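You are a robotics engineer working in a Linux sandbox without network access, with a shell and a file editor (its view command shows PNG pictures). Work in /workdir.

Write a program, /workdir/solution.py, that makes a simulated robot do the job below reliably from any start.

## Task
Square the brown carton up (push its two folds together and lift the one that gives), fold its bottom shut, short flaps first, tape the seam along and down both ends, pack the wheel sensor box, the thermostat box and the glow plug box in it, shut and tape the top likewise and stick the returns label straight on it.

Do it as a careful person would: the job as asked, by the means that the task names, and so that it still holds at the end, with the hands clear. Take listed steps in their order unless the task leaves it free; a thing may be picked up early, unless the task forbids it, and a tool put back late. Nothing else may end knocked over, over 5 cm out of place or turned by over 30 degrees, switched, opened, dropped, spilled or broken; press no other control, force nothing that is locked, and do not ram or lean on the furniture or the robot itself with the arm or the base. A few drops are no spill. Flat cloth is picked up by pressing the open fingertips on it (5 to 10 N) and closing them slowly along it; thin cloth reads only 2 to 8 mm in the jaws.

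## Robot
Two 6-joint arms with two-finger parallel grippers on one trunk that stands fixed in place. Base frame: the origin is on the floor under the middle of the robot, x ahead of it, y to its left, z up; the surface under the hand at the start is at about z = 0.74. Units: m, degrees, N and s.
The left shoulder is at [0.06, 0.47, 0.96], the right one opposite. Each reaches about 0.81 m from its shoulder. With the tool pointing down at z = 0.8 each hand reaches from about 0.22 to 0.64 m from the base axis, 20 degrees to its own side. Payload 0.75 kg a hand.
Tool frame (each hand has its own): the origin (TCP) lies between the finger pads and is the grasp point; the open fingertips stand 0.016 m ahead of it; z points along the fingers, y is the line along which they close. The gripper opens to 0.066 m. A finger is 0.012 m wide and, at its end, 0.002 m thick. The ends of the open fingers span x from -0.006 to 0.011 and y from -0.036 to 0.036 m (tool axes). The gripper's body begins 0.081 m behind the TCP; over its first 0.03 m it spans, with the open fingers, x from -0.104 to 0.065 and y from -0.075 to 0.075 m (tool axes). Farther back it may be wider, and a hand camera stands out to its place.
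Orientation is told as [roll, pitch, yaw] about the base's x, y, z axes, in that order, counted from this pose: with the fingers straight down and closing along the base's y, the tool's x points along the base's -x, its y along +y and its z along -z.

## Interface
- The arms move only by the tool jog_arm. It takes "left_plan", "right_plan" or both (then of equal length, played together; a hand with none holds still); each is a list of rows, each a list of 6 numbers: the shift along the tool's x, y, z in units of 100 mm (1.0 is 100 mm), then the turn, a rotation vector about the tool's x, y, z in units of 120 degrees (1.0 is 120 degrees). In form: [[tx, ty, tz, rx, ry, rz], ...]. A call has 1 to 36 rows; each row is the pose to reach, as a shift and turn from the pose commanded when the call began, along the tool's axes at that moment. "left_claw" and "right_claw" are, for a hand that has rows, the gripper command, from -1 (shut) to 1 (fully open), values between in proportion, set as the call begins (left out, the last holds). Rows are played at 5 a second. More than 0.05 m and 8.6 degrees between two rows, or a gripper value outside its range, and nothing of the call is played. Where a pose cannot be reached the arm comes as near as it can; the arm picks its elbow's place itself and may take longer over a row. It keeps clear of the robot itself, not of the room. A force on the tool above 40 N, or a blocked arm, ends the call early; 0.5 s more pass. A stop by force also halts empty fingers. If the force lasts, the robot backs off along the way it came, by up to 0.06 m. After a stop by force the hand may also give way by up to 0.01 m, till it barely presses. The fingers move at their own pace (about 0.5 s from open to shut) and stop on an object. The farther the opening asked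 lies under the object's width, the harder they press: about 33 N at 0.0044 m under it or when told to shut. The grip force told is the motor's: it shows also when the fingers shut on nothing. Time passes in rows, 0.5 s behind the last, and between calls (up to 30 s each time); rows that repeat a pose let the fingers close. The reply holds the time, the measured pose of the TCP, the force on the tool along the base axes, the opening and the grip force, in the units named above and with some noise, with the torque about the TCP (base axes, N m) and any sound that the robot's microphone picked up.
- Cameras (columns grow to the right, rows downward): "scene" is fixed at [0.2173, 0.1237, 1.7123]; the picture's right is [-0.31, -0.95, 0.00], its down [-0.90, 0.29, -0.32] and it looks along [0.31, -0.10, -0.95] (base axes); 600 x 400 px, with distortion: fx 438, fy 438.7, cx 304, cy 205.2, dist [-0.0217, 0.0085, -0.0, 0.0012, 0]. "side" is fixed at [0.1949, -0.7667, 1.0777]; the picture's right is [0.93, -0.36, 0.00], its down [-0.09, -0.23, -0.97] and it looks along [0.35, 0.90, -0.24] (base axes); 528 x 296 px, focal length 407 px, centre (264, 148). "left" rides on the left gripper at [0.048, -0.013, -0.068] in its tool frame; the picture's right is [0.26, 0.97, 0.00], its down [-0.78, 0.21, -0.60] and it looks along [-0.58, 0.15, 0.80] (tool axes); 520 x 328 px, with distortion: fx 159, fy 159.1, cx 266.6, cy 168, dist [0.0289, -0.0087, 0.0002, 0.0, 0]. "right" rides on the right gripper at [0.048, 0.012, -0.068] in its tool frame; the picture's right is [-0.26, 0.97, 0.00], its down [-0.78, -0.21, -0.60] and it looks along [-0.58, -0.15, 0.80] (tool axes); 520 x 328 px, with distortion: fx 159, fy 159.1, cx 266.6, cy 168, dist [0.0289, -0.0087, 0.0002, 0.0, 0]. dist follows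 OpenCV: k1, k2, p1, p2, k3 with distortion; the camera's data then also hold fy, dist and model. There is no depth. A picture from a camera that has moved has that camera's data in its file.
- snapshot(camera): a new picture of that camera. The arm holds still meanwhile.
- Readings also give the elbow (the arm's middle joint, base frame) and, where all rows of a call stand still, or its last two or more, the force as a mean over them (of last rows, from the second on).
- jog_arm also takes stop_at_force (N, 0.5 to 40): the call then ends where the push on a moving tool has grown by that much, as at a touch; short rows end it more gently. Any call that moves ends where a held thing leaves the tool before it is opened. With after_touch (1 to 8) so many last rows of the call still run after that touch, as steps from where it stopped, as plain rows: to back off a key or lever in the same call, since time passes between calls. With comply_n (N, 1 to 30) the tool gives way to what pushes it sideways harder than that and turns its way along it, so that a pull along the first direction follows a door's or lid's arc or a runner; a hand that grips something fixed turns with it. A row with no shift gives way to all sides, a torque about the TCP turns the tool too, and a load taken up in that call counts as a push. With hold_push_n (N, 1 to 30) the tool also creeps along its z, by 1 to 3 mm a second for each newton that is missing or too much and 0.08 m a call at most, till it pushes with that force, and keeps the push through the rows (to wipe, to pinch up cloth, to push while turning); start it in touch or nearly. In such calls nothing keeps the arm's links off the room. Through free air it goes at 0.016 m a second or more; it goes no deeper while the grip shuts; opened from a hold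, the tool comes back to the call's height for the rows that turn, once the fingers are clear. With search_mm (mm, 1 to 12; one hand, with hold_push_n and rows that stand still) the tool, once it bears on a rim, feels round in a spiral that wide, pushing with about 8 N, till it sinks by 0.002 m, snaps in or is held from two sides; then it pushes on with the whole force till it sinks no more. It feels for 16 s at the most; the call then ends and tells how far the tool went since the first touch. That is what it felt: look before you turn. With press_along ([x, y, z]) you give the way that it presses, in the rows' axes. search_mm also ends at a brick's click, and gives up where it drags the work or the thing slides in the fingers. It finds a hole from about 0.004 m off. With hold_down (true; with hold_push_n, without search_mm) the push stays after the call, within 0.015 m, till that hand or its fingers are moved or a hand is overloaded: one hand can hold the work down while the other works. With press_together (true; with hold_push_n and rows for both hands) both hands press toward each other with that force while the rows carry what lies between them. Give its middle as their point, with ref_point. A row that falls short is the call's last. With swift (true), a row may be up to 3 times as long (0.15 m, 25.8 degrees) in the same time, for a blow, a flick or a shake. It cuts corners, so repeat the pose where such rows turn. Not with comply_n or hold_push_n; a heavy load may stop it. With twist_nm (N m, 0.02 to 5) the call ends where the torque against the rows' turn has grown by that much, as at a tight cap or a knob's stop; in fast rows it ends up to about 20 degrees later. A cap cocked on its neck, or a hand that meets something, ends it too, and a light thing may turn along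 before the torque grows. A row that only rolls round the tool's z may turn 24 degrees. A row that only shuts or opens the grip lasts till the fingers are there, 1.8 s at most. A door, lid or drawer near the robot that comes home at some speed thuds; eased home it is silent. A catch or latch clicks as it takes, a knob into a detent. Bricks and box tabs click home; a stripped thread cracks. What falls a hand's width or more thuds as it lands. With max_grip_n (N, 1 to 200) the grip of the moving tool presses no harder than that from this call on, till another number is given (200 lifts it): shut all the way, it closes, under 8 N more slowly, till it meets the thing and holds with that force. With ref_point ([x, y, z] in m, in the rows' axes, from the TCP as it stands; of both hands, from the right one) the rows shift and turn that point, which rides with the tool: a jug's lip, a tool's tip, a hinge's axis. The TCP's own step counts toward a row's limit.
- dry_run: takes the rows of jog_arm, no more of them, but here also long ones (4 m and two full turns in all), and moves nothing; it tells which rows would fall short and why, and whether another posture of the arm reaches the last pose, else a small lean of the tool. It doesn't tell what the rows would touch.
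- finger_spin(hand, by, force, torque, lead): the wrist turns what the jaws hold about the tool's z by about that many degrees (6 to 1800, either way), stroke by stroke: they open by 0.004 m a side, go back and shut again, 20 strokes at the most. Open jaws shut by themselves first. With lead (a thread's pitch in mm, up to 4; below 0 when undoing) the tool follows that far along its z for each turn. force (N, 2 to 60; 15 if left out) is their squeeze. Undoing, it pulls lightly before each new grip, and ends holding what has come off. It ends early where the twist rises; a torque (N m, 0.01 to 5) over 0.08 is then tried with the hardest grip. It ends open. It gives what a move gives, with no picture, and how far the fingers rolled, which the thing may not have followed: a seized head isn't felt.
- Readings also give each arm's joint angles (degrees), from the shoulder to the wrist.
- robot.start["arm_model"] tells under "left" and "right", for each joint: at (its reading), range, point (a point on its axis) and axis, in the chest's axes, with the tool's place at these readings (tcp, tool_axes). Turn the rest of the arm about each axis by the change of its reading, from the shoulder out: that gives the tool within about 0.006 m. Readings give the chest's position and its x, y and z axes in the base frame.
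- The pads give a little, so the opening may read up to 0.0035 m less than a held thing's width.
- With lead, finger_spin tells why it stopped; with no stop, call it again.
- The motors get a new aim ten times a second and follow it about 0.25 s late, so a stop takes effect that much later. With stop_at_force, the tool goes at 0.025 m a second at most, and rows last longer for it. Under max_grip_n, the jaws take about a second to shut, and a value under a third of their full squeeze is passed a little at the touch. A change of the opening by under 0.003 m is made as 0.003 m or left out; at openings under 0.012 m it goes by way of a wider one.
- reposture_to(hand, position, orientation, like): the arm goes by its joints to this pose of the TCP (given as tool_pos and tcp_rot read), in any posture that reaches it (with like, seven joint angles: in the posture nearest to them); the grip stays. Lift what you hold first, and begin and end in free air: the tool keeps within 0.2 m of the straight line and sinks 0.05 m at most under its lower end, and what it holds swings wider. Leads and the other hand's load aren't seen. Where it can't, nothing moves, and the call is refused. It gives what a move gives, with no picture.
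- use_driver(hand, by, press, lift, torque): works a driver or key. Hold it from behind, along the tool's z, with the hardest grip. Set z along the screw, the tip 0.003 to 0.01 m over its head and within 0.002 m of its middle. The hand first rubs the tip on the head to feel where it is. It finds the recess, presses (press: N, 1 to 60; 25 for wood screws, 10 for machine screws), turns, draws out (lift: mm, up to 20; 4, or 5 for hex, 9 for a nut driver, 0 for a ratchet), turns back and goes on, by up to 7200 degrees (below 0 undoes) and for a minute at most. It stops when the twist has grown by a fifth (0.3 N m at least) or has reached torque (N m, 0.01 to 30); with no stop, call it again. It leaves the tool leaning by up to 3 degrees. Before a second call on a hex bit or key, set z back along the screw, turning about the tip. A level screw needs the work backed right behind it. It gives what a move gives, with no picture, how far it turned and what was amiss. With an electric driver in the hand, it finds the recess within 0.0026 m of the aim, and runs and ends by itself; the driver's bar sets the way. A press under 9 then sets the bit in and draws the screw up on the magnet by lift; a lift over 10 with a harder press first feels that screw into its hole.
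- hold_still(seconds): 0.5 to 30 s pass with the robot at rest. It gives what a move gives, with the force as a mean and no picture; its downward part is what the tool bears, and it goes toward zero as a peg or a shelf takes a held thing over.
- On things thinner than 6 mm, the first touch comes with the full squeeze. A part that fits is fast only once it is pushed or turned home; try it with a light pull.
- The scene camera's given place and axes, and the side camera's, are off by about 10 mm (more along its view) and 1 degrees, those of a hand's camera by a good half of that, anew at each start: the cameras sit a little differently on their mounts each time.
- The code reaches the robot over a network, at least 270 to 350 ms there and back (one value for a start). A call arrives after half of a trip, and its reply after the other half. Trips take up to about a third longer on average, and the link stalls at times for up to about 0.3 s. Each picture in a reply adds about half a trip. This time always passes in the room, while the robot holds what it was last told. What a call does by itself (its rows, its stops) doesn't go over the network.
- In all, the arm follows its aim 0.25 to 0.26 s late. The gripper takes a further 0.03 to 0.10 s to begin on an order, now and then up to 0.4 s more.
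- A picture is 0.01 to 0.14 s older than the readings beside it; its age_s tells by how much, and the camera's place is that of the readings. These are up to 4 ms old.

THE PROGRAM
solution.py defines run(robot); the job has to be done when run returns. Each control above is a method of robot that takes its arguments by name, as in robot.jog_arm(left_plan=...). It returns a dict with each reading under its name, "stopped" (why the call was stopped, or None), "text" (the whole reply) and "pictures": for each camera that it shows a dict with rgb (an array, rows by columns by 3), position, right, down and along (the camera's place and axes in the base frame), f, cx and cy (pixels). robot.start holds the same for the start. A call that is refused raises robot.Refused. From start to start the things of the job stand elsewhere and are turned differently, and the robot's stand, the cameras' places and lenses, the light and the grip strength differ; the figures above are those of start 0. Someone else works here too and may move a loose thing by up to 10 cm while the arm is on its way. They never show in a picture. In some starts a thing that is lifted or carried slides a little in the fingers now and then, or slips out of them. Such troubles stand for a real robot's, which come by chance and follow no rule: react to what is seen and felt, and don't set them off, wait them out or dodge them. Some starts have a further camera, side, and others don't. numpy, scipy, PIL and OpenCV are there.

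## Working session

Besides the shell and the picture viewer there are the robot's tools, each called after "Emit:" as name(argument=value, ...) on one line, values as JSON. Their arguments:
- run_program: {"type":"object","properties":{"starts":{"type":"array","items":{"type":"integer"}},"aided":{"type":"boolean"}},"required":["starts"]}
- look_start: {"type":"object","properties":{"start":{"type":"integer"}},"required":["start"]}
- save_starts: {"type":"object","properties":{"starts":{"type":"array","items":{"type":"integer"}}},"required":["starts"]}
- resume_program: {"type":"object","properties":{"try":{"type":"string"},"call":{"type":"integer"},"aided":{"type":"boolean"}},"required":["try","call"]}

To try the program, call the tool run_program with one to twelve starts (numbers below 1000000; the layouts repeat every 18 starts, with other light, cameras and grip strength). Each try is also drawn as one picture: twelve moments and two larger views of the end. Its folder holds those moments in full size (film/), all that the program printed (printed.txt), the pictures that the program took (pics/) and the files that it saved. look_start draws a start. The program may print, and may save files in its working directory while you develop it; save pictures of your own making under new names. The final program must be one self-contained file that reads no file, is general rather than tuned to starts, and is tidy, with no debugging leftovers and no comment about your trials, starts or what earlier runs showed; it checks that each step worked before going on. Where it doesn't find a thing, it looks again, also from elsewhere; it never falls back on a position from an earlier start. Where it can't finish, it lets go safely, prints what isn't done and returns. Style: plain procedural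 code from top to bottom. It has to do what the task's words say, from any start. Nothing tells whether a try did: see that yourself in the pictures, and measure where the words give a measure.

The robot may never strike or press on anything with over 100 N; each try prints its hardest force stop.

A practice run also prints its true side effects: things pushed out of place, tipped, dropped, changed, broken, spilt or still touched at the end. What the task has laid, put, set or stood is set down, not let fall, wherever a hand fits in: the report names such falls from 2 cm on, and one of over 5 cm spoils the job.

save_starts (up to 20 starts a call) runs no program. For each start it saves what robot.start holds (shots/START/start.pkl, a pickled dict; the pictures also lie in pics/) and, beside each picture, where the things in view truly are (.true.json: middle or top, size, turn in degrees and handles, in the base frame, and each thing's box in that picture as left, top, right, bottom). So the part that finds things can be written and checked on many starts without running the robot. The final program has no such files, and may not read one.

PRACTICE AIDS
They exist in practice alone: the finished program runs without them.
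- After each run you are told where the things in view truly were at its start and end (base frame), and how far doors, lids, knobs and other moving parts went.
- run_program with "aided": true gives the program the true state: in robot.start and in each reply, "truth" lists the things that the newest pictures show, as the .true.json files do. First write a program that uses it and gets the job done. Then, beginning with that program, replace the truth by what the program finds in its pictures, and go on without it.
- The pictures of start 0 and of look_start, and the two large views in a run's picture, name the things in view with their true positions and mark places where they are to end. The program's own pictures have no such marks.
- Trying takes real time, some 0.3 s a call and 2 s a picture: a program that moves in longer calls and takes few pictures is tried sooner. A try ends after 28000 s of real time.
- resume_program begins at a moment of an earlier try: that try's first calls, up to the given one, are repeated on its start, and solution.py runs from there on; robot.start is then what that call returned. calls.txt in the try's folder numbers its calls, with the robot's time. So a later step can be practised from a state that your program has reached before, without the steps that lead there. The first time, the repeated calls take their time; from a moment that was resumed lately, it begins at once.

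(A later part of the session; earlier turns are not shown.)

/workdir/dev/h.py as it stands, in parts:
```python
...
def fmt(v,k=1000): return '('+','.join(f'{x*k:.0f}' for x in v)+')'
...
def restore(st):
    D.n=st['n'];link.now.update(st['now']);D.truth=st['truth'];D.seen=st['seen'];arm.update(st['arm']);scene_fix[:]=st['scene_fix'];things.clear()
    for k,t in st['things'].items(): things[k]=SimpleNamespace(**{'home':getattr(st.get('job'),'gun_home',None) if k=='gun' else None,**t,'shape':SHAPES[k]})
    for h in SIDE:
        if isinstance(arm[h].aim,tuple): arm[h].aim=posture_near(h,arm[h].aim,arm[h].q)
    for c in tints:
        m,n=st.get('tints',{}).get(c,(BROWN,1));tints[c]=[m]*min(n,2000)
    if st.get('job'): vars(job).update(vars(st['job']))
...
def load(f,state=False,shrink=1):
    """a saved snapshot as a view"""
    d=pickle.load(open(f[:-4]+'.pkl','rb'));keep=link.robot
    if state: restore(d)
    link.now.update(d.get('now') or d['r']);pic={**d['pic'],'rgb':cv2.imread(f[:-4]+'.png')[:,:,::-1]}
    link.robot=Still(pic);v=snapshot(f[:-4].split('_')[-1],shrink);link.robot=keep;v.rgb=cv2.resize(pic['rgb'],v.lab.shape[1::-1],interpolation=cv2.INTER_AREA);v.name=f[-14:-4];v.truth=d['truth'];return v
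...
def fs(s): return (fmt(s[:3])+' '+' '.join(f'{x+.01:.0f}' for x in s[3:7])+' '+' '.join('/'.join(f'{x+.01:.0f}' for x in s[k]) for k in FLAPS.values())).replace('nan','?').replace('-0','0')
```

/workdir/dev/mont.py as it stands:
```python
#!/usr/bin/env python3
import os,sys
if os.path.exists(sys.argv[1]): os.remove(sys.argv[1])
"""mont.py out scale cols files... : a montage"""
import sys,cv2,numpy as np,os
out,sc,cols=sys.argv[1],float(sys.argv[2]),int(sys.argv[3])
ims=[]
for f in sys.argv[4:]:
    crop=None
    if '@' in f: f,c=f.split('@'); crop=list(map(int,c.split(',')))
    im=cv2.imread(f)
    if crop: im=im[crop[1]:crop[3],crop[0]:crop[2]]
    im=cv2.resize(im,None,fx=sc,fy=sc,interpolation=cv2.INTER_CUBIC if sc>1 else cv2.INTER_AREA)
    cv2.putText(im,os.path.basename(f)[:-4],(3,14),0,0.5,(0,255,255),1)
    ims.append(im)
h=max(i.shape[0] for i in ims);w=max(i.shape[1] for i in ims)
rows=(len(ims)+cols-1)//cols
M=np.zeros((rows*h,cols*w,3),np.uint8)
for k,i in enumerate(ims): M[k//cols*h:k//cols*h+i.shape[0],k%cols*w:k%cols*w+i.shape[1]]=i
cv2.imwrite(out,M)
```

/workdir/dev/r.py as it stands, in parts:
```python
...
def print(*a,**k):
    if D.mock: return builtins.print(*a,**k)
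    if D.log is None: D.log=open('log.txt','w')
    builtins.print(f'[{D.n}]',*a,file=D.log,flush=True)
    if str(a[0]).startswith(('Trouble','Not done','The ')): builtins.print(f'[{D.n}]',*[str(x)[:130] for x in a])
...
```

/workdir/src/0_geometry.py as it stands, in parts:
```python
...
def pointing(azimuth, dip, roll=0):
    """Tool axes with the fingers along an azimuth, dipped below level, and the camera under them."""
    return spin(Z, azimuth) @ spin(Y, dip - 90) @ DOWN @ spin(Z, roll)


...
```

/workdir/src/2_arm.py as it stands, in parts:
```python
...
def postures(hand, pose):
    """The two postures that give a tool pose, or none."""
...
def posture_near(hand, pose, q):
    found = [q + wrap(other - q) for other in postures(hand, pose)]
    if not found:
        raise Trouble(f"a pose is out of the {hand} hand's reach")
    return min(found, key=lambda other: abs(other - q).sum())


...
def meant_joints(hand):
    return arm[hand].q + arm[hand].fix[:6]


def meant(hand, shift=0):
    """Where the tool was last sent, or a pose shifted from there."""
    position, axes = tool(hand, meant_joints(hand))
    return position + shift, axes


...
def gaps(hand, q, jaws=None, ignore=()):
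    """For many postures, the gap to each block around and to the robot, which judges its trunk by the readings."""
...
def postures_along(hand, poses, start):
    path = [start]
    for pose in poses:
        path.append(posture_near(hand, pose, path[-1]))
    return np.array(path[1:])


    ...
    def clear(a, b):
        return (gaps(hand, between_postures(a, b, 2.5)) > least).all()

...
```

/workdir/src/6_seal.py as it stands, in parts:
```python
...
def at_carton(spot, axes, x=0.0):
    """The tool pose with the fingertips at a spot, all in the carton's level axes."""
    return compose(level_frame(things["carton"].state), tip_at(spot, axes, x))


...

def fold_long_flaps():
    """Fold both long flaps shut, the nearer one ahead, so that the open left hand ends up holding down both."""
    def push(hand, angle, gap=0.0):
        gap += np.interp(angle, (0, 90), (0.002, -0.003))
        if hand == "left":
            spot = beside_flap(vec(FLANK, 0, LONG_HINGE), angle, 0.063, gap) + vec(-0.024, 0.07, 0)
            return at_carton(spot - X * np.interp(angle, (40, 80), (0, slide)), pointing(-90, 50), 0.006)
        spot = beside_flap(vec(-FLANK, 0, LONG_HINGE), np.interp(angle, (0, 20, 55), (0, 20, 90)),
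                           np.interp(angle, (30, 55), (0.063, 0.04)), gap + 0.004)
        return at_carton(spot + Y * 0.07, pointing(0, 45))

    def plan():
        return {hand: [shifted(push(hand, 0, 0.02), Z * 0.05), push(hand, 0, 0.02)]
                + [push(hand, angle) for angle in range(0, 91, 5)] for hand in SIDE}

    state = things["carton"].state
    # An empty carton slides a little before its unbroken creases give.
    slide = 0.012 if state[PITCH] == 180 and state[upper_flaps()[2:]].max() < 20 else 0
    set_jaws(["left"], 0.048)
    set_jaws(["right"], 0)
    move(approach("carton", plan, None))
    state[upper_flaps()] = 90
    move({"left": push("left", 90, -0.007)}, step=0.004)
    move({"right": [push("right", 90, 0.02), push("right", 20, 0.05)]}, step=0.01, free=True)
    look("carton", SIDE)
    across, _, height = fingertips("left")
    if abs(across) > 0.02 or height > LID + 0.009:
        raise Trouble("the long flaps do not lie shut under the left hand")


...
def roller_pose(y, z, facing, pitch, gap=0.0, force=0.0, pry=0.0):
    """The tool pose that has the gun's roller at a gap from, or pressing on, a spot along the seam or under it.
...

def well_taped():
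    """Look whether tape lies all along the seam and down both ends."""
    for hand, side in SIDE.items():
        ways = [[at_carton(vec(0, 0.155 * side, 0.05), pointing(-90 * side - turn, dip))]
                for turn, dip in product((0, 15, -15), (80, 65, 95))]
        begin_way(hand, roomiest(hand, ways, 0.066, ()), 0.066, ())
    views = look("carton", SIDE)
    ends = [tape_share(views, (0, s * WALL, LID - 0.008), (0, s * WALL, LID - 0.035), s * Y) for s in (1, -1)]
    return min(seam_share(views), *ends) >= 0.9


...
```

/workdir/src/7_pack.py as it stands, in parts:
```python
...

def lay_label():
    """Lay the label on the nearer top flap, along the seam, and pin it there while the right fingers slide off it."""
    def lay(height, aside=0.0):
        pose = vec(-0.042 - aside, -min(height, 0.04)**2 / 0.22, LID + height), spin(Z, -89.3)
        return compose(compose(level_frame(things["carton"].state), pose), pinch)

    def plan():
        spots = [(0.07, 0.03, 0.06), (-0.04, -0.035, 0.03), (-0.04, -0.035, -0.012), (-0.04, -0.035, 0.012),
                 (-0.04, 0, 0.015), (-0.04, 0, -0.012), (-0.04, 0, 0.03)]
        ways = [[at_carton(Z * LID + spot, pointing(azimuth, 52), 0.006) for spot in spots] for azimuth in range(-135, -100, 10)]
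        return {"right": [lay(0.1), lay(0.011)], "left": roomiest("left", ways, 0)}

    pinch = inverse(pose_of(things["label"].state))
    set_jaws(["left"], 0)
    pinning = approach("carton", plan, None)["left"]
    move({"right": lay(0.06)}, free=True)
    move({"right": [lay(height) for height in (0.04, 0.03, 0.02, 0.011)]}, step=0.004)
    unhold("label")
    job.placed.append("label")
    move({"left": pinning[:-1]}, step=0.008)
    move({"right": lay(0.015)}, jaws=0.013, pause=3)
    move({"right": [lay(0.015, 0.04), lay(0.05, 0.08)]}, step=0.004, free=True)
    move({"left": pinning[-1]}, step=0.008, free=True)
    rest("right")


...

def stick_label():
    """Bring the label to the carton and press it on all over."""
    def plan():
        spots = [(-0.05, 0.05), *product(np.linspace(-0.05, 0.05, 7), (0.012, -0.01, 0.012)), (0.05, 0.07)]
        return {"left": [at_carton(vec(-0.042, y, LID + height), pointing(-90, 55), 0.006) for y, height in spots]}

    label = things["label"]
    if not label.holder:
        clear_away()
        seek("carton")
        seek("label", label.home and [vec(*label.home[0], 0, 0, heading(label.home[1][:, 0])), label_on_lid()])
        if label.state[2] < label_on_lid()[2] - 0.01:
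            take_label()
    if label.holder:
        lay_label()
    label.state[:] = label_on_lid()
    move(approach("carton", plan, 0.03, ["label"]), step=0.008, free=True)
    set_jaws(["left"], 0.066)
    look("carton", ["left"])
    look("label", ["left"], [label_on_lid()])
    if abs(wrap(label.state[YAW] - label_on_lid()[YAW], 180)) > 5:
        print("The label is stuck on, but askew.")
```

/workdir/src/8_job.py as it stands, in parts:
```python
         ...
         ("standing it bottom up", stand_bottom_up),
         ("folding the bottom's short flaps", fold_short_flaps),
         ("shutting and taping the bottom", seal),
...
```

Emit:
resume_program(try="118_start293", call=172, aided=true)

```text
start 293: the program ran to its end; ended at 517 s after 38 calls; force stops 0; side effects: returns carton back bottom is still touched; returns gun is still touched; picture: runs/120_start293/film.png
truly, at the start (base frame, m): wheel sensor box middle [0.377, 0.348, 0.758], turned -92.0 degrees; brown carton inside top [0.435, 0.065, 0.828], turned -90.0 degrees; thermostat box middle [0.494, 0.237, 0.76], turned -141.0 degrees; glow plug box middle [0.607, 0.357, 0.754], turned -140.0 degrees; returns label middle [0.405, -0.33, 0.815], turned -90.0 degrees; brown carton back bottom flap middle [0.386, -0.105, 0.752], turned to 0.0 degrees (shut 90.0, open 0.0); brown carton left bottom flap middle [0.39, 0.1, 0.749], turned to 0.0 degrees (shut 90.0, open 0.0); brown carton back wall middle [0.48, -0.105, 0.752], turned to 178.0 degrees (shut 90.0, open 0.0); brown carton front bottom flap middle [0.386, 0.065, 0.742], turned to 0.0 degrees (shut 90.0, open 0.0); brown carton left wall middle [0.48, 0.1, 0.749], turned to 2.0 degrees (shut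 90.0, open 0.0); label feeder middle [0.431, -0.33, 0.777], turned -90.0 degrees; brown carton back top flap middle [0.574, -0.105, 0.752], turned to 0.0 degrees (shut 90.0, open 0.0); brown carton left top flap middle [0.57, 0.1, 0.749], turned to 0.0 degrees (shut 90.0, open 0.0); brown carton right top flap middle [0.57, -0.14, 0.745], turned to -0.0 degrees (shut 90.0, open 0.0); brown carton front top flap middle [0.574, 0.065, 0.742], turned to 0.0 degrees (shut 90.0, open 0.0)
truly, at the end (base frame, m): brown carton middle [0.352, -0.118, 0.876], turned -49.0 degrees; wheel sensor box middle [0.377, 0.348, 0.758], turned -92.0 degrees; brown carton inside top [0.418, -0.061, 0.921], turned -49.0 degrees; thermostat box middle [0.5, 0.302, 0.76], turned -178.0 degrees; glow plug box middle [0.607, 0.357, 0.754], turned -140.0 degrees; returns label middle [0.405, -0.33, 0.815], turned -90.0 degrees; brown carton left bottom flap middle [0.367, -0.004, 0.921], turned to 93.0 degrees (shut 90.0, open 0.0); brown carton back bottom flap middle [0.454, -0.036, 0.927], turned to 90.3 degrees (shut 90.0, open 0.0); red tape gun middle [0.257, 0.104, 0.984], turned -51.0 degrees; brown carton back wall middle [0.487, -0.008, 0.876], turned to 91.7 degrees (shut 90.0, open 0.0); brown carton left wall middle [0.34, 0.029, 0.876], turned to 88.3 degrees (shut 90.0, open 0.0); brown carton front bottom flap middle [0.385, -0.089, 0.927], turned to 90.2 degrees (shut 90.0, open 0.0); brown carton right bottom flap middle [0.472, -0.121, 0.923], turned to 90.0 degrees (shut 90.0, open 0.0); brown carton back top flap middle [0.486, -0.008, 0.783], turned to 1.0 degrees (shut 90.0, open 0.0); brown carton left top flap middle [0.34, 0.029, 0.787], turned to 0.0 degrees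 (shut 90.0, open 0.0); brown carton right wall middle [0.499, -0.155, 0.876], turned to 88.3 degrees (shut 90.0, open 0.0)
truly, parts that move: brown carton back bottom flap turns from 90 (shut) to 0 (open) degrees: 0 at the start, 0 to 90.3 on the way, 90.3 at the end; brown carton left bottom flap turns from 90 (shut) to 0 (open) degrees: 0 at the start, -1.3 to 152.7 on the way, 93 at the end; brown carton back wall turns from 90 (shut) to 0 (open) degrees: 178 at the start, 45 to 178 on the way, 91.7 at the end; brown carton front bottom flap turns from 90 (shut) to 0 (open) degrees: 0 at the start, 0 to 90.3 on the way, 90.2 at the end; brown carton left wall turns from 90 (shut) to 0 (open) degrees: 2 at the start, 2 to 135 on the way, 88.3 at the end; brown carton back top flap turns from 90 (shut) to 0 (open) degrees: 0 at the start, -3.7 to 1.5 on the way, 1 at the end; brown carton left top flap turns from 90 (shut) to 0 (open) degrees: 0 at the start, 0 to 0 on the way, 0 at the end; brown carton right top flap turns from 90 (shut) to 0 (open) degrees: -0 at the start, -0 to -0 on the way, 0 at the end
```

```bash
cd /workdir && cut -c1-260 runs/120_start293/log.txt; ls runs/120_start293/*.png | tr '\n' ' ' | sed 's/runs.120_start293.//g'; python3 dev/mont.py v/a.png 1 3 runs/120_start293/s*_side.png | tail -1
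```

```text
[174] in hand gun (-1,-0,-5) (0,-2,0)  true-est (-7,-6,1) yaw -2 tilt 88
[175]   . guide_roller:163 rF=(-0,-8,-4) o=21.8
[179] a roller (1,16,3) pitch 60.1 true centre (-8,43,153) {'size': [0.307, 0.125, 0.058], 'yaw': -50.0, 'tilt': 90, 'foot_top_z': [0.916, 1.245], 'handles': [[0.264, 0.106, 1.154]]} (418,-62,876) 0 180 41 88 93/9
[180]   . guide_roller:163 rF=(0,-11,-3) o=21.8
[181]   . guide_roller:163 rF=(0,2,-1) o=21.8
[185] b roller (-0,16,-19) pitch 30.1 true centre (-10,113,99) {'size': [0.307, 0.125, 0.058], 'yaw': -49.0, 'tilt': 90, 'foot_top_z': [0.894, 1.159], 'handles': [[0.198, 0.18, 1.06]]} (418,-62,876) 0 180 41 88 93/9
[186]   . guide_roller:163 rF=(-3,17,-7) o=24.8
[190] c roller (1,-12,15) pitch 17.3 true centre (-14,109,96) {'size': [0.307, 0.125, 0.058], 'yaw': -51.0, 'tilt': 91, 'foot_top_z': [0.892, 1.156], 'handles': [[0.201, 0.175, 1.057]]} (418,-62,876) 0 180 41 88 93/9
[191]   . guide_roller:163 rF=(-3,6,-0) o=24.8
[195] -0.03 roller (1,-14,6) pitch 16.8 true centre (-15,109,85) {'size': [0.307, 0.125, 0.058], 'yaw': -51.0, 'tilt': 92, 'foot_top_z': [0.881, 1.146], 'handles': [[0.202, 0.175, 1.046]]} (420,-62,876) 0 180 41 88 93/9
[196]   . guide_roller:163 rF=(-4,6,1) o=25.2
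[200] -0.042 roller (0,-14,-5) pitch 16.6 true centre (-13,110,73) {'size': [0.307, 0.125, 0.058], 'yaw': -51.0, 'tilt': 92, 'foot_top_z': [0.869, 1.134], 'handles': [[0.202, 0.175, 1.034]]} (420,-63,876) 0 180 41 88 93/9
[201]   . guide_roller:163 rF=(-3,6,-0) o=25.2
[205] -0.053 roller (-0,-14,-15) pitch 16.5 true centre (-13,110,63) {'size': [0.307, 0.125, 0.058], 'yaw': -51.0, 'tilt': 92, 'foot_top_z': [0.859, 1.123], 'handles': [[0.201, 0.175, 1.023]]} (420,-63,876) 0 180 41 88 93/9
[206]   . guide_roller:163 rF=(-2,5,-0) o=25.2
[210] -0.06 roller (-0,-14,-22) pitch 16.5 true centre (-13,109,56) {'size': [0.307, 0.125, 0.058], 'yaw': -51.0, 'tilt': 92, 'foot_top_z': [0.852, 1.117], 'handles': [[0.201, 0.175, 1.017]]} (420,-63,876) 0 180 41 88 93/9
film.png s173_right.png s174_scene.png s176_left.png s177_side.png s178_scene.png s179_right.png s182_left.png s183_side.png s184_scene.png s185_right.png s187_left.png s188_side.png s189_scene.png s190_right.png s192_left.png s193_side.png s194_scene.png s195_right.png s197_left.png s198_side.png s199_scene.png s200_right.png s202_left.png s203_side.png s204_scene.png s205_right.png s207_left.png s208_side.png s209_scene.png s210_right.png 
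```

View /workdir/v/a.png

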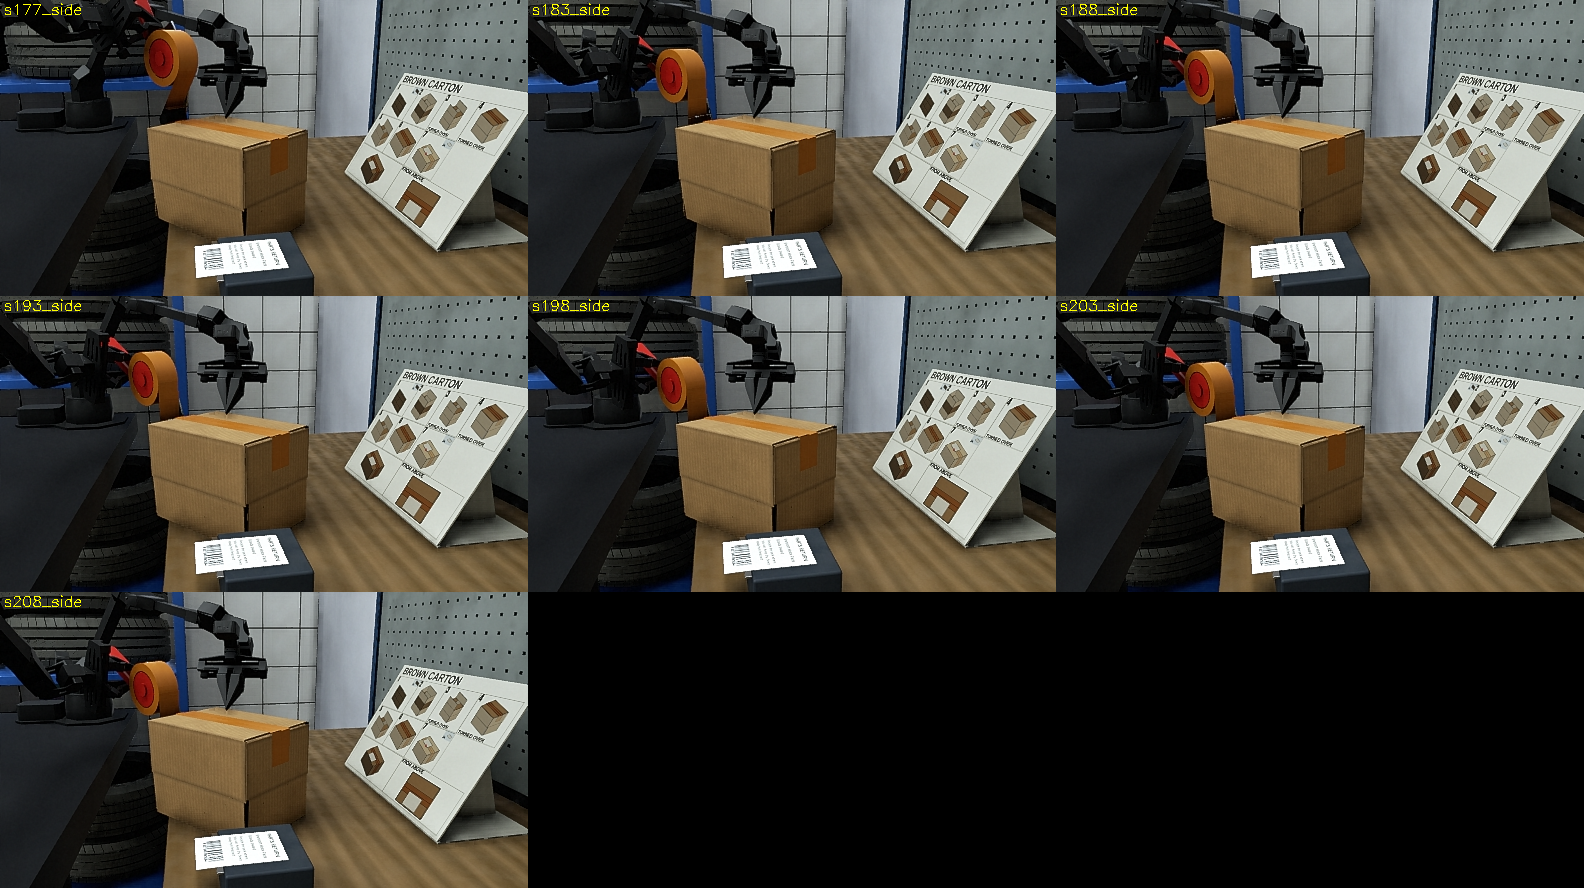

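```bash
cd /workdir && ls runs/118_start285 | grep -E "s4[45].*pkl" | tr '\n' ' '; cat > /tmp/t.py <<'E'
exec(open('/workdir/dev/h.py').read())
for f in ('118_start293/s173','118_start285/s456'):
  restore(pickle.load(open(glob.glob(f'/workdir/runs/{f}_*.pkl')[0],'rb')))
  s=things['carton'].state
  print(f,fs(s))
  for xy in ((.433,-.051,38.5),(.415,-.055,43),(.445,-.035,34)):
    s[[0,1,YAW]]=xy
    for z in (-.019,-.047):
      out=[]
      for pitch in (10,15,20,25,30):
        o=[]
        for pry in (5,15,23):
            q=posture_near('right',roller_pose(WALL,z,90,pitch,0,6,pry),meant_joints('right'))
            g=gaps('right',q[None],None,['carton'])[0];r=q-arm['right'].fix[:6]
            o.append(f'{g.min()*1000:.0f}/{min((r-LOW).min(),(HIGH-r).min()):.0f}')
        out.append(f'{pitch}: '+' '.join(o))
      print(xy,z,' | '.join(out),fmt(q,1))
E
python3 /tmp/t.py
```

```text
s440_left.pkl s441_right.pkl s442_scene.pkl s443_left.pkl s447_right.pkl s448_scene.pkl s449_left.pkl s456_right.pkl s457_scene.pkl 118_start293/s173 (418,-61,877) 0 180 41 89 90/90/90/90 2/-1/1/0
(0.433, -0.051, 38.5) -0.019 10: 29/18 21/18 23/10 | 15: 27/21 20/21 22/14 | 20: 25/23 20/23 22/18 | 25: 20/26 20/26 22/22 | 30: 15/29 18/29 23/26 (84,42,69,72,-51,-149)
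(0.433, -0.051, 38.5) -0.047 10: 36/15 26/15 22/14 | 15: 33/18 23/18 20/17 | 20: 28/21 20/21 20/21 | 25: 21/24 17/23 19/23 | 30: 14/26 14/26 16/26 (84,44,71,69,-52,-144)
(0.415, -0.055, 43) -0.019 10: 56/25 49/24 51/18 | 15: 54/27 48/27 49/22 | 20: 52/30 46/29 47/25 | 25: 50/32 45/32 46/29 | 30: 46/35 44/35 45/33 (87,36,81,67,-51,-142)
(0.415, -0.055, 43) -0.047 10: 49/21 49/21 50/21 | 15: 57/24 50/24 47/24 | 20: 55/27 46/27 46/27 | 25: 52/29 43/29 45/29 | 30: 46/32 40/32 42/32 (87,38,82,64,-53,-137)
(0.445, -0.035, 34) -0.019 10: 8/5 -5/1 -2/-6 | 15: 6/8 -7/6 -4/-2 | 20: 3/12 -8/11 -4/3 | 25: -4/15 -8/15 -4/8 | 30: -10/18 -8/18 -4/13 (83,52,50,80,-51,-161)
(0.445, -0.035, 34) -0.047 10: 22/2 5/2 -5/-3 | 15: 14/6 2/6 -7/2 | 20: 6/10 -2/9 -8/7 | 25: -3/13 -4/13 -8/13 | 30: -10/16 -11/16 -8/16 (83,54,51,78,-52,-157)
118_start285/s456 (435,-51,792) 0 360 39 88 90/90/90/90 90/90/90/90
(0.433, -0.051, 38.5) -0.019 10: -7/-4 -12/-5 -16/-6 | 15: 11/1 5/-0 1/-1 | 20: 28/6 22/4 18/4 | 25: 46/10 39/9 35/8 | 30: 57/14 55/13 50/12 (87,58,54,81,-66,-153)
(0.433, -0.051, 38.5) -0.047 10: -35/-8 -40/-10 -44/-11 | 15: -17/-3 -23/-4 -27/-5 | 20: 0/2 -6/1 -10/-0 | 25: 17/7 11/5 7/4 | 30: 34/11 27/10 22/9 (87,61,53,80,-67,-150)
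(0.415, -0.055, 43) -0.019 10: -8/7 -13/5 -16/5 | 15: 10/10 5/9 1/8 | 20: 28/14 22/13 18/12 | 25: 45/18 39/16 34/15 | 30: 61/21 55/20 50/19 (90,51,68,77,-66,-144)
(0.415, -0.055, 43) -0.047 10: -36/3 -41/2 -44/1 | 15: -18/7 -23/5 -27/5 | 20: -0/11 -6/9 -10/8 | 25: 17/14 11/13 6/12 | 30: 33/18 27/17 22/16 (90,54,68,76,-67,-141)Traceback (most recent call last):
  File "/tmp/t.py", line 13, in <module>
    q=posture_near('right',roller_pose(WALL,z,90,pitch,0,6,pry),meant_joints('right'))
  File "/workdir/src/2_arm.py", line 75, in posture_near
    raise Trouble(f"a pose is out of the {hand} hand's reach")
Trouble: a pose is out of the right hand's reach
```

```bash
cd /workdir && cat > /tmp/t.py <<'E'
exec(open('/workdir/dev/h.py').read())
def marg(hand,poses,q0):
    try: P=postures_along(hand,poses,q0)
    except Trouble: return -99,-99
    r=P-arm[hand].fix[:6]
    return gaps(hand,P,None,['carton','left','right','bench',*BOXES]).min()*1000,min((r-LOW).min(),(HIGH-r).min(),r[:,2].min()-18)
for f in ('118_start293/s173','118_start285/s456'):
  restore(pickle.load(open(glob.glob(f'/workdir/runs/{f}_*.pkl')[0],'rb')))
  s=things['carton'].state
  print(f,fs(s),fmt(arm['right'].fix[:6],1))
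  for yaw in (34,38.5,43,47):
   for x in (.415,.433,.45):
    out=[]
    for y in (-.08,-.065,-.05,-.035):
      s[[0,1,YAW]]=x,y,yaw
      a=marg('right',[roller_pose(WALL,z,90,p,0,6,12) for z,p in ((-.019,20),(-.047,28),(-.047,57))]+[roller_pose(WALL,-.019,90,20,.005)],meant_joints('right'))
      b=marg('right',[roller_pose(-WALL,-TAIL,-90,95,.015),roller_pose(-WALL,-TAIL,-90,95,0,5,15),roller_pose(-WALL,0,0,85,.004)],vec(20,20,70,20,-60,-70))
      c=marg('left',[at_carton(vec(0.07, 0.06, LID), pointing(-152, 48), 0.006)],meant_joints('left'))
      out.append('%d/%d %d/%d %d/%d'%(*a,*b,*c))
    print(yaw,x,' | '.join(out))
E
python3 /tmp/t.py; grep -h "look carton sl " runs/118*/log.txt | awk '{print $6,$8,$9}' | grep -E " (180|360) " | awk '{gsub(/[()]/,"");split($1,a,",");printf "%s,%s,%s ",a[1],a[2],$3}' | tr ' ' '\n' | awk 'NR%6==0' | tr '\n' ' '
```

```text
118_start293/s173 (418,-61,877) 0 180 41 89 90/90/90/90 2/-1/1/0 (-2,0,-1,5,-1,0)
34 0.415 104/21 71/38 186/23 | 104/18 80/39 188/25 | 104/13 90/41 189/28 | 104/8 100/42 190/30
34 0.433 103/21 71/41 183/18 | 104/17 80/43 185/21 | 104/13 90/44 187/24 | 104/7 101/46 188/26
34 0.45 104/21 75/45 179/7 | 104/17 83/46 182/15 | 104/12 93/48 184/19 | 104/6 103/49 186/22
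38.5 0.415 103/27 74/41 189/28 | 103/24 84/43 190/30 | 103/20 94/44 191/32 | 103/17 105/46 192/34
38.5 0.433 103/27 76/45 187/24 | 103/24 85/47 188/26 | 103/20 96/48 189/28 | 103/17 107/50 190/30
38.5 0.45 103/26 81/49 184/19 | 103/23 90/50 186/22 | 103/20 100/52 187/25 | 103/16 111/53 188/27
43 0.415 102/32 79/46 191/32 | 102/29 89/47 192/34 | 103/26 100/48 193/36 | 103/23 111/50 193/37
43 0.433 102/32 83/50 189/28 | 102/29 92/51 190/31 | 102/26 103/52 191/33 | 102/23 114/52 192/34
43 0.45 102/31 89/52 187/25 | 102/29 98/51 188/27 | 102/26 108/51 190/29 | 102/23 119/50 191/31
47 0.415 102/36 85/50 192/35 | 102/33 95/51 193/37 | 102/31 106/52 194/39 | 102/28 118/52 195/40
47 0.433 101/36 90/52 191/32 | 102/33 100/51 192/34 | 102/31 110/50 193/36 | 102/28 122/49 193/37
47 0.45 101/36 97/49 189/29 | 101/33 106/48 190/31 | 102/31 116/48 191/33 | 102/28 127/47 192/35
118_start285/s456 (435,-51,792) 0 360 39 88 90/90/90/90 90/90/90/90 (-0,0,-1,2,-2,-2)
34 0.415 22/3 3/38 183/17 | 23/-4 17/39 185/20 | -99/-99 32/41 186/22 | -99/-99 46/42 187/23
34 0.433 22/3 3/42 181/13 | 23/-5 17/43 183/16 | -99/-99 32/44 184/18 | -99/-99 47/46 185/20
34 0.45 25/3 3/46 178/9 | 25/-6 17/47 180/12 | -99/-99 32/48 182/14 | -99/-99 46/50 183/16
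38.5 0.415 22/11 6/42 186/21 | 22/7 21/44 187/23 | 22/2 36/45 188/25 | 23/-7 50/46 189/27
38.5 0.433 22/11 6/46 184/18 | 22/7 21/48 185/20 | 22/2 35/49 186/22 | 22/-6 50/50 187/24
38.5 0.45 22/11 7/50 182/14 | 22/7 21/49 183/17 | 22/2 36/48 184/19 | 22/-7 50/47 185/21
43 0.415 22/17 11/47 188/25 | 22/14 25/48 189/27 | 22/11 40/50 190/28 | 22/7 55/49 190/30
43 0.433 21/17 11/49 186/22 | 22/15 25/48 187/24 | 22/11 40/48 188/26 | 22/7 55/47 189/27
43 0.45 21/17 16/47 184/19 | 21/15 29/46 186/21 | 22/11 43/45 187/23 | 22/7 57/44 187/24
47 0.415 21/22 16/49 189/28 | 21/19 30/48 190/29 | 21/17 45/47 191/31 | 22/14 60/46 192/32
47 0.433 21/22 17/46 188/25 | 21/19 32/46 189/27 | 21/17 46/45 190/28 | 21/14 61/44 190/30
47 0.45 21/22 26/44 186/22 | 21/19 38/43 187/24 | 21/17 51/42 188/26 | 21/14 65/41 189/27
428,-56,37 435,-51,39 432,-55,39 432,-53,37 416,-64,41 424,-52,39 428,-57,37 436,-47,37 441,-42,37 439,-52,38 438,-52,38 433,-52,37 438,-47,36 434,-51,38 429,-48,35 435,-51,38 442,-44,34 435,-53,38 445,-45,36 419,-59,40 441,-44,37 418,-63,42 432,-55,38 418,-62,41 434,-53,37 
```

```bash
cd /workdir && cat dev/mk.sh; cat dev/h.py | cut -c1-220; cat dev/mock.py 2>/dev/null | cut -c1-220
```

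```text
#!/bin/bash
export OMP_NUM_THREADS=1; cd /workdir/dev
printf '%s\n' "$@" | xargs -P2 -I{} sh -c 'python3 mock.py {} > /tmp/mk_{} 2>&1'
python3 - "$@" <<'PY'
import sys
G={}
for i in sys.argv[1:]:
    G.setdefault('\n'.join(l[:150] for l in open('/tmp/mk_'+i).read().splitlines()[1:] if not l.startswith(('pin','tape','Not done','calls')))[-1500:].replace('The carton is packed, taped and labelled.','OK'),[]).append(i)
for k,v in G.items(): print('--',*v,k)
PY
"""dev harness: executes src/*.py in this namespace, adds truth helpers"""
import glob,pickle,os,sys,copy,traceback,time
for _f in sorted(glob.glob('/workdir/src/*.py')): exec(compile(open(_f).read(),_f,'exec'))
np.set_printoptions(precision=4,suppress=True,linewidth=200)
V=vec
D=SimpleNamespace(n=0,truth={},seen=[],mock=False,robot=None)
def fmt(v,k=1000): return '('+','.join(f'{x*k:.0f}' for x in v)+')'
def dump():
    return dict(tints={c:(np.median(t,0),len(t)) for c,t in tints.items()},n=D.n,truth=D.truth,seen=D.seen,now={k:v for k,v in link.now.items() if k not in('pictures','truth')},arm=arm,scene_fix=scene_fix,
        things={k:{**vars(t),'shape':None} for k,t in things.items()},job=globals().get('job'))
def restore(st):
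    D.n=st['n'];link.now.update(st['now']);D.truth=st['truth'];D.seen=st['seen'];arm.update(st['arm']);scene_fix[:]=st['scene_fix'];things.clear()
    for k,t in st['things'].items(): things[k]=SimpleNamespace(**{'home':getattr(st.get('job'),'gun_home',None) if k=='gun' else None,**t,'shape':SHAPES[k]})
    for h in SIDE:
        if isinstance(arm[h].aim,tuple): arm[h].aim=posture_near(h,arm[h].aim,arm[h].q)
    for c in tints:
        m,n=st.get('tints',{}).get(c,(BROWN,1));tints[c]=[m]*min(n,2000)
    if st.get('job'): vars(job).update(vars(st['job']))
class Still:
    def __init__(s,pic): s.pic=pic
    def snapshot(s,camera): return dict(pictures={camera:s.pic},text='')
def load(f,state=False,shrink=1):
    """a saved snapshot as a view"""
    d=pickle.load(open(f[:-4]+'.pkl','rb'));keep=link.robot
    if state: restore(d)
    link.now.update(d.get('now') or d['r']);pic={**d['pic'],'rgb':cv2.imread(f[:-4]+'.png')[:,:,::-1]}
    link.robot=Still(pic);v=snapshot(f[:-4].split('_')[-1],shrink);link.robot=keep;v.rgb=cv2.resize(pic['rgb'],v.lab.shape[1::-1],interpolation=cv2.INTER_AREA);v.name=f[-14:-4];v.truth=d['truth'];return v
def draw(v,names=None,sc=1,crop=None):
    im=cv2.resize((v.rgb[:,:,::-1]+(1-v.free[...,None])*V(40,0,0)).clip(0,255).astype(np.uint8),None,fx=sc,fy=sc,interpolation=cv2.INTER_CUBIC);P=[]
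    for n in names or things:
        m=match(v,n,2)
        for p,b in zip((m.pixels+.5)*sc-.5,m.belief): P.append(p);cv2.circle(im,(int(p[0]*8),int(p[1]*8)),6,(0,255,0) if b>.5 else (255,0,255),-1,cv2.LINE_AA,3)
    if crop:
        c=(np.min(P,0)+np.max(P,0))/2 if P else V(*im.shape[1::-1])/2;im=cv2.getRectSubPix(im,crop,tuple(c.round()+.5))
    cv2.putText(im,v.name,(3,12),0,.4,(0,255,255),1);return im
def sheet(ims,cols=3,out='/workdir/v/a.png'):
    h=max(i.shape[0] for i in ims);w=max(i.shape[1] for i in ims);M=np.zeros((-(-len(ims)//cols)*h,cols*w,3),np.uint8)
    for k,i in enumerate(ims): M[k//cols*h:k//cols*h+i.shape[0],k%cols*w:k%cols*w+i.shape[1]]=i
    cv2.imwrite(out,M)
def why(hand,poses,all=False):
    q=None;L=[]
    for i,p in enumerate(poses):
        ps=postures(hand,p)
        if not ps: L.append((-1,i,'out of reach',fmt(p[0]),round(norm(p[0]-p[1]@LINKS[5]-shoulder(hand)),3)));continue
        q=ps[0] if q is None else posture_near(hand,p,q)
        N=gapnames();g=gaps(hand,q[None])[0]+[n.startswith(('carton','bench','other')) for n in N]
        L.append((min(g.min(),min((q-LOW).min()-4,(HIGH-q).min()-4,q[2]-22,abs(q[4])-5)/100),i,fmt(p[0]),fmt(q,1),N[g.argmin()],round(g.min(),3)))
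    for l in L if all else [min(L)]: print('  ',*l[1:])
def gapnames(): return [n+str(i) for n in [*FIXTURES,*[n for n in things if not things[n].holder]] for i,b in enumerate(blocks(n))]+['trunk','base','other']
def true_state(truth,like):
    """carton state from a truth list (nan where unseen)"""
    T={t['name']:t for t in truth};s=np.full(15,np.nan)
    W=[n for n in T if n.endswith(' wall')];F=[n for n in T if 'flap' in n and('front' in n or 'back' in n)]
    for i,(e,f) in enumerate(product(('bottom','top'),('left','right','back','front'))): s[7+i]=T.get(f'brown carton {f} {e} flap',{}).get('now',np.nan)
    if W: s[6]=a=T[W[0]]['now'] if 'back' not in W[0] else 180-T[W[0]]['now']
    if W and F:
        u=-unit(V(*T[W[0]]['axis']));n=F[0];d=unit(V(*T[n]['axis']))*(1 if ('front' in n)==('bottom' in n) else -1)
        e=unit(np.cross(u,d));d=np.cross(e,u);C=[V(*T[n]['centre'])+k*(e*(.0018+.085*sin(a))-d*.085*cos(a)) for n,k in(('brown carton',1),('brown carton back wall',-1)) if n in T]
        C+=[V(*T[n]['centre'])-k*(d*(.12+.0018*sin(a))+e*.0018*cos(a)) for n,k in(('brown carton left wall',1),('brown carton right wall',-1)) if n in T]
        s[:3]=np.mean(C,0);s[5]=heading(d)-90;s[3]=np.degrees(np.arcsin(d[2]));l=u@spin(Z,s[5]);s[4]=np.degrees(np.arctan2(l[0],l[2]))
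        s[4:6]=like[4:6]+wrap(s[4:6]-like[4:6])
    return s
def fs(s): return (fmt(s[:3])+' '+' '.join(f'{x+.01:.0f}' for x in s[3:7])+' '+' '.join('/'.join(f'{x+.01:.0f}' for x in s[k]) for k in FLAPS.values())).replace('nan','?').replace('-0','0')
"""kinematic stand-in for the robot: finds refused rows, reach and joint-limit trouble. usage: mock.py layout..."""
exec(open('/workdir/dev/r.py').read())
class Mock:
    class Refused(Exception): pass
    def __init__(s):
        s.cmd={k:(V(.35,.3*SIDE[k],1),pointing(0,90)) for k in SIDE};s.q={k:postures(k,s.cmd[k])[0] for k in SIDE};s.o={k:.066 for k in SIDE};s.t=0;s.start=s.reply();s.said={}
        for k in SIDE: s.cmd[k]=tool(k,aim_for(k,s.q[k],np.zeros(6)))
    def reply(s):
        r=dict(time_s=s.t,stopped=None,text='time_s\nheard: rip snap')
        for k in SIDE:
            p,R=tool(k,s.q[k]);r.update({k+'_tool_pos':p,k+'_tcp_rot':Rotation.from_matrix(R@DOWN).as_euler('xyz',degrees=True),k+'_contact_force':V(0,0,0),k+'_moment':V(0,0,0),k+'_opening':s.o[k],k+'_finger_force':23,k+
        return r
    def say(s,what,k,val,*a):
        key=(stack(),what,k)
        if key not in s.said or val<s.said[key][0]: s.said[key]=(val,*a)
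    def follow(s,k,c):
        q=posture_near(k,c,s.q[k])
        if (q<LOW).any() or (q>HIGH).any(): s.say('joint limit',k,0,q.round())
        if np.abs(q-s.q[k]).max()>35: s.say('jump',k,0,s.q[k].round(),q.round())
        lo,hi=[2*q-aim_for(k,q,np.ones(6)*e) for e in(1,-1)]
        s.q[k]=np.clip(s.q[k],lo,hi)
    def check(s,ks):
        keep={k:arm[k].q for k in SIDE}
        for k in SIDE: arm[k].q=s.q[k]
        for k in ks:
            for n,g in zip(gapnames(),gaps(k,meant_joints(k)[None],s.o[k])[0]):
                travelling='travel' in stack()
                if g<(-.002 if travelling else -1 if n.startswith(('carton','label')) else -.016 if n.startswith('bench') else 0): s.say(n.rstrip('0123456789'),k,round(g,3))
        for k in SIDE: arm[k].q=keep[k]
    def jog_arm(s,**a):
        ks=[k for k in SIDE if k+'_plan' in a];c0=dict(s.cmd)
        for i in range(len(a[ks[0]+'_plan'])):
            for k in ks:
                if k+'_claw' in a: s.o[k]=(a[k+'_claw']+1)*.033
                p0,R0=c0[k];r=a[k+'_plan'][i]
                c=(p0+R0@V(*r[:3])/10,R0@spin(V(*r[3:])*120))
                if norm(c[0]-s.cmd[k][0])>.05 or norm(turn_between(c[1],s.cmd[k][1]))>8.6: raise s.Refused('long row')
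                s.cmd[k]=c;s.follow(k,c)
            s.t+=.2
            if i%2==0: s.check(ks)
        s.t+=.85
        return s.reply()
    def reposture_to(s,hand,position,orientation,like):
        s.cmd[hand]=(V(*position),Rotation.from_euler('xyz',orientation,degrees=True).as_matrix()@DOWN);s.q[hand]=np.delete(like,2);s.follow(hand,s.cmd[hand]);s.t+=2;return s.reply()
    def hold_still(s,seconds): s.t+=seconds;return s.reply()
def snapshot(camera,*a): return SimpleNamespace(camera=camera)
def in_view(v,n): return 1
def fit(*a): pass
def agreement(*a): return 1
def look_in_hand(*a): pass
def scan_flaps(*a): pass
def tape_share(*a): return 1
def locate(views,name,guesses,*a):
    s=things[name].state
    s[:]=LAY.pop(name) if name in LAY else min(guesses,key=lambda g:abs(g-s).sum());return True
def grip(hands,force,least,most):
    for k in hands: D.robot.o[k]=link.now[k+'_opening']=max(0,(least+most)/2)
_wi=work_inside
def work_inside(*p,**k): D.swept=getattr(D,'swept',0)+1;_wi(*p,**k)
def look_inside(names):
    _inside(names);a=level_frame(things['carton'].state)[1];k=getattr(D,'swept',0)
    for i,n in enumerate(names): things[n].state[:3]+=a@V(SLOTS[n]*(.008 if k else -.008),.013*(-1)**(i+int(D.lay))*(len(names)==3 and k==i+1),0)
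D.mock=True
ALL=pickle.load(open('/workdir/dev/layouts.pkl','rb'));FRESH=copy.deepcopy((arm,job))
QUIET=('fold_long','other'),('take_label','feeder'),('draw_tape','other'),('pin_lower','bench'),('_gun','bench'),('_gun','gun'),('take_box','box'),('pack:','box'),('centre_','box')
for i in sys.argv[1:]:
    D.lay=i;D.swept=0;LAY=dict(ALL[int(i)]);a,j=copy.deepcopy(FRESH);arm.update(a);vars(job).update(vars(j));D.n=0;m=Mock();t=time.process_time()
    print('--- layout',i);go(m,tries=1)
    for k,v in m.said.items():
        if 'travel' in k[0] or not any(a in k[0] and k[1].endswith(b) for a,b in QUIET): print('  ',*k,*v)
    print(f'calls {D.n} robot {m.t:.0f}s cpu {time.process_time()-t:.0f}s')
```

```bash
cd /workdir && cat > dev/win.py <<'E'
"""win.py RUN_startN : joint margin / gap of each operation over carton places"""
exec(open('/workdir/dev/h.py').read())
import copy
R={}
def rec(hand,P,ign):
    r=P-arm[hand].fix[:6];k=[f.name for f in traceback.extract_stack() if f.name in OPS][-1]+hand[0].upper()
    v=(min((r-LOW).min(),(HIGH-r).min(),r[:,2].min()-18),gaps(hand,P,None,['carton','left','right','bench','label',*BOXES]).min()*1000)
    R[k]=np.minimum(R.get(k,v),v);arm[hand].q=P[-1]-arm[hand].fix[:6]
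def follow(paths,**k):
    for h,p in paths.items():
        if h+'_claw' in k: link.now[h+'_opening']=(k[h+'_claw']+1)*.033
        if np.ptp(p,axis=0).max()>.1: rec(h,np.array(p),())
def travel(hand,end): arm[hand].q=end-arm[hand].fix[:6]
def nop(*a,**k): return []
look=seek=to_work=settle=call=scan_flaps=withdraw=look_in_hand=nop
def actual(h): return meant(h)
def locate(*a): return True
def tape_share(*a): return 1
def rest(h): arm[h].q=postures(h,(vec(0.24, 0.47 * SIDE[h], 1.0), pointing(0, 85)))[0]
def grip(*a): pass
class Heard(SimpleNamespace):
    heard=property(lambda s:'rip snap',lambda s,v:0)
link=Heard(robot=None,now={})
OPS=('fold_short_flaps','fold_long_flaps','draw_tape','well_taped','put_in','look_inside','work_inside','lay_label','stick_label','shove','carry')
def ld(f,xy):
    restore(pickle.load(open(f,'rb')));things['carton'].state[[0,1,YAW]]=xy
def t(f,*a):
    try: f(*a)
    except Trouble as e: R[f.__name__+'!'+str(e).split()[1][0]]=(-99,-99)
d=glob.glob('/workdir/runs/'+sys.argv[1]+'*')[0]
S={}
for f in sorted(glob.glob(d+'/s*.pkl')):
    for n,x in pickle.load(open(f,'rb'))['things'].items():
        if x['holder'] and (n not in S or n=='gun' and int(f.split('/s')[-1][:3])>int(S[n].split('/s')[-1][:3])+60): S[n]=f
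def scan(xy):
    R.clear()
    for cp in (3,10):
        ld(f'{d}/cp_{cp}.pkl',xy);t(fold_short_flaps);t(fold_long_flaps);t(well_taped)
    ld(S['gun'],xy);t(draw_tape)
    for n in BOXES: ld(S[n],xy);t(put_in,n)
    ld(f'{d}/cp_9.pkl',xy);t(work_inside,'left',[(0,0,-.028),(-.04,-.02,-.028),(.04,.02,-.028),(0,0,-.028)],(68,64,60),0,20)
    for y in (1,-1): t(work_inside,'right',[(0,y*.045,.012),(.039,y*.065,-.02),(-.039,y*.065,-.02),(0,y*.045,.012)],vec(92,95,98)+4*y,180*(y<0),14)
    ld(S['label'],xy);t(stick_label)
    print(xy,' '.join(f'{k.replace("fold_","").replace("_flaps","")}={v[0]:.0f}/{v[1]:.0f}' for k,v in R.items() if v[0]<10 or v[1]<12))
if len(sys.argv)>2:
    for xy in eval(sys.argv[2]): scan(xy)
E
time python3 dev/win.py 118_start285 'list(product((.415,.433,.45),(-.07,-.051,-.035),(35,38.5,42,46)))'
```

```text
(0.415, -0.07, 35) put_inL=10/130 work_insideL=7/150 lay_labelR=14/-6
(0.415, -0.07, 38.5) put_inL=9/129 work_insideL=8/149 lay_labelR=11/-1 lay_labelL=8/140
(0.415, -0.07, 42) put_inL=8/128 work_insideL=8/148 lay_labelR=8/4 lay_labelL=10/140 stick_labelL=9/93
(0.415, -0.07, 46) put_inL=7/127 work_insideL=9/147 lay_labelR=6/11 stick_labelL=5/89
(0.415, -0.051, 35) lay_labelR=18/-6
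(0.415, -0.051, 38.5) lay_labelR=15/-1
(0.415, -0.051, 42) lay_labelR=12/4
(0.415, -0.051, 46) lay_labelR=9/11
(0.415, -0.035, 35) lay_labelR=21/-6
(0.415, -0.035, 38.5) lay_labelR=18/-1
(0.415, -0.035, 42) lay_labelR=15/4
(0.415, -0.035, 46) lay_labelR=12/11
(0.433, -0.07, 35) put_inL=6/129 work_insideL=8/150 lay_labelR=15/8 lay_labelL=9/141 stick_labelL=8/118
(0.433, -0.07, 38.5) put_inL=6/128 work_insideL=8/149 lay_labelL=10/140 stick_label!l=-99/-99
(0.433, -0.07, 42) put_inL=5/127 work_insideL=8/148 lay_labelR=10/18 stick_label!l=-99/-99
(0.433, -0.07, 46) put_inL=8/127 put_in!l=-99/-99 work_insideL=9/147 lay_labelR=8/24 stick_label!l=-99/-99
(0.433, -0.051, 35) work_insideL=9/168 lay_labelR=19/8 lay_labelL=8/159
(0.433, -0.051, 38.5) work_insideL=9/167 lay_labelL=10/159
(0.433, -0.051, 42) work_insideL=9/166
(0.433, -0.051, 46) shortR=7/94 put_inL=9/146 work_insideL=10/165
(0.433, -0.035, 35) work_insideR=8/141 lay_labelR=22/8
(0.433, -0.035, 38.5) work_insideR=8/143
(0.433, -0.035, 42) work_insideR=8/146
(0.433, -0.035, 46) short!r=-99/-99 well_taped!r=-99/-99 work_insideR=8/148
(0.45, -0.07, 35) put_in!l=-99/-99 work_insideL=7/150 lay_labelL=9/141 stick_label!l=-99/-99
(0.45, -0.07, 38.5) put_in!l=-99/-99 work_insideL=8/149 lay_labelL=10/140 stick_label!l=-99/-99
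(0.45, -0.07, 42) put_inL=4/127 put_in!l=-99/-99 work_insideL=8/148 lay_labelL=10/139 stick_label!l=-99/-99
(0.45, -0.07, 46) short!r=-99/-99 put_inL=5/126 put_in!l=-99/-99 work_insideL=8/147 lay_labelR=9/34 stick_label!l=-99/-99
(0.45, -0.051, 35) put_inL=8/148 work_insideL=9/169 work_insideR=8/126
(0.45, -0.051, 38.5) put_inL=8/147 work_insideL=9/168 work_insideR=8/128
(0.45, -0.051, 42) shortR=8/92 put_inL=7/146 work_insideL=10/167 work_insideR=8/130 stick_labelL=9/125
(0.45, -0.051, 46) short!r=-99/-99 well_taped!r=-99/-99 put_inL=6/145 work_insideL=10/166 work_insideR=8/133 lay_labelL=8/158 stick_label!l=-99/-99
(0.45, -0.035, 35) work_insideL=9/179 work_insideR=6/132 lay_labelL=9/175
(0.45, -0.035, 38.5) work_insideL=10/179 work_insideR=5/134
(0.45, -0.035, 42) shortR=8/103 short!p=-99/-99 well_taped!r=-99/-99 work_insideL=10/179 work_insideR=4/137
(0.45, -0.035, 46) short!r=-99/-99 well_taped!r=-99/-99 shortR=9/112 work_inside!r=-99/-99
real	0m22.948s
user	0m22.976s
sys	0m0.063s
```

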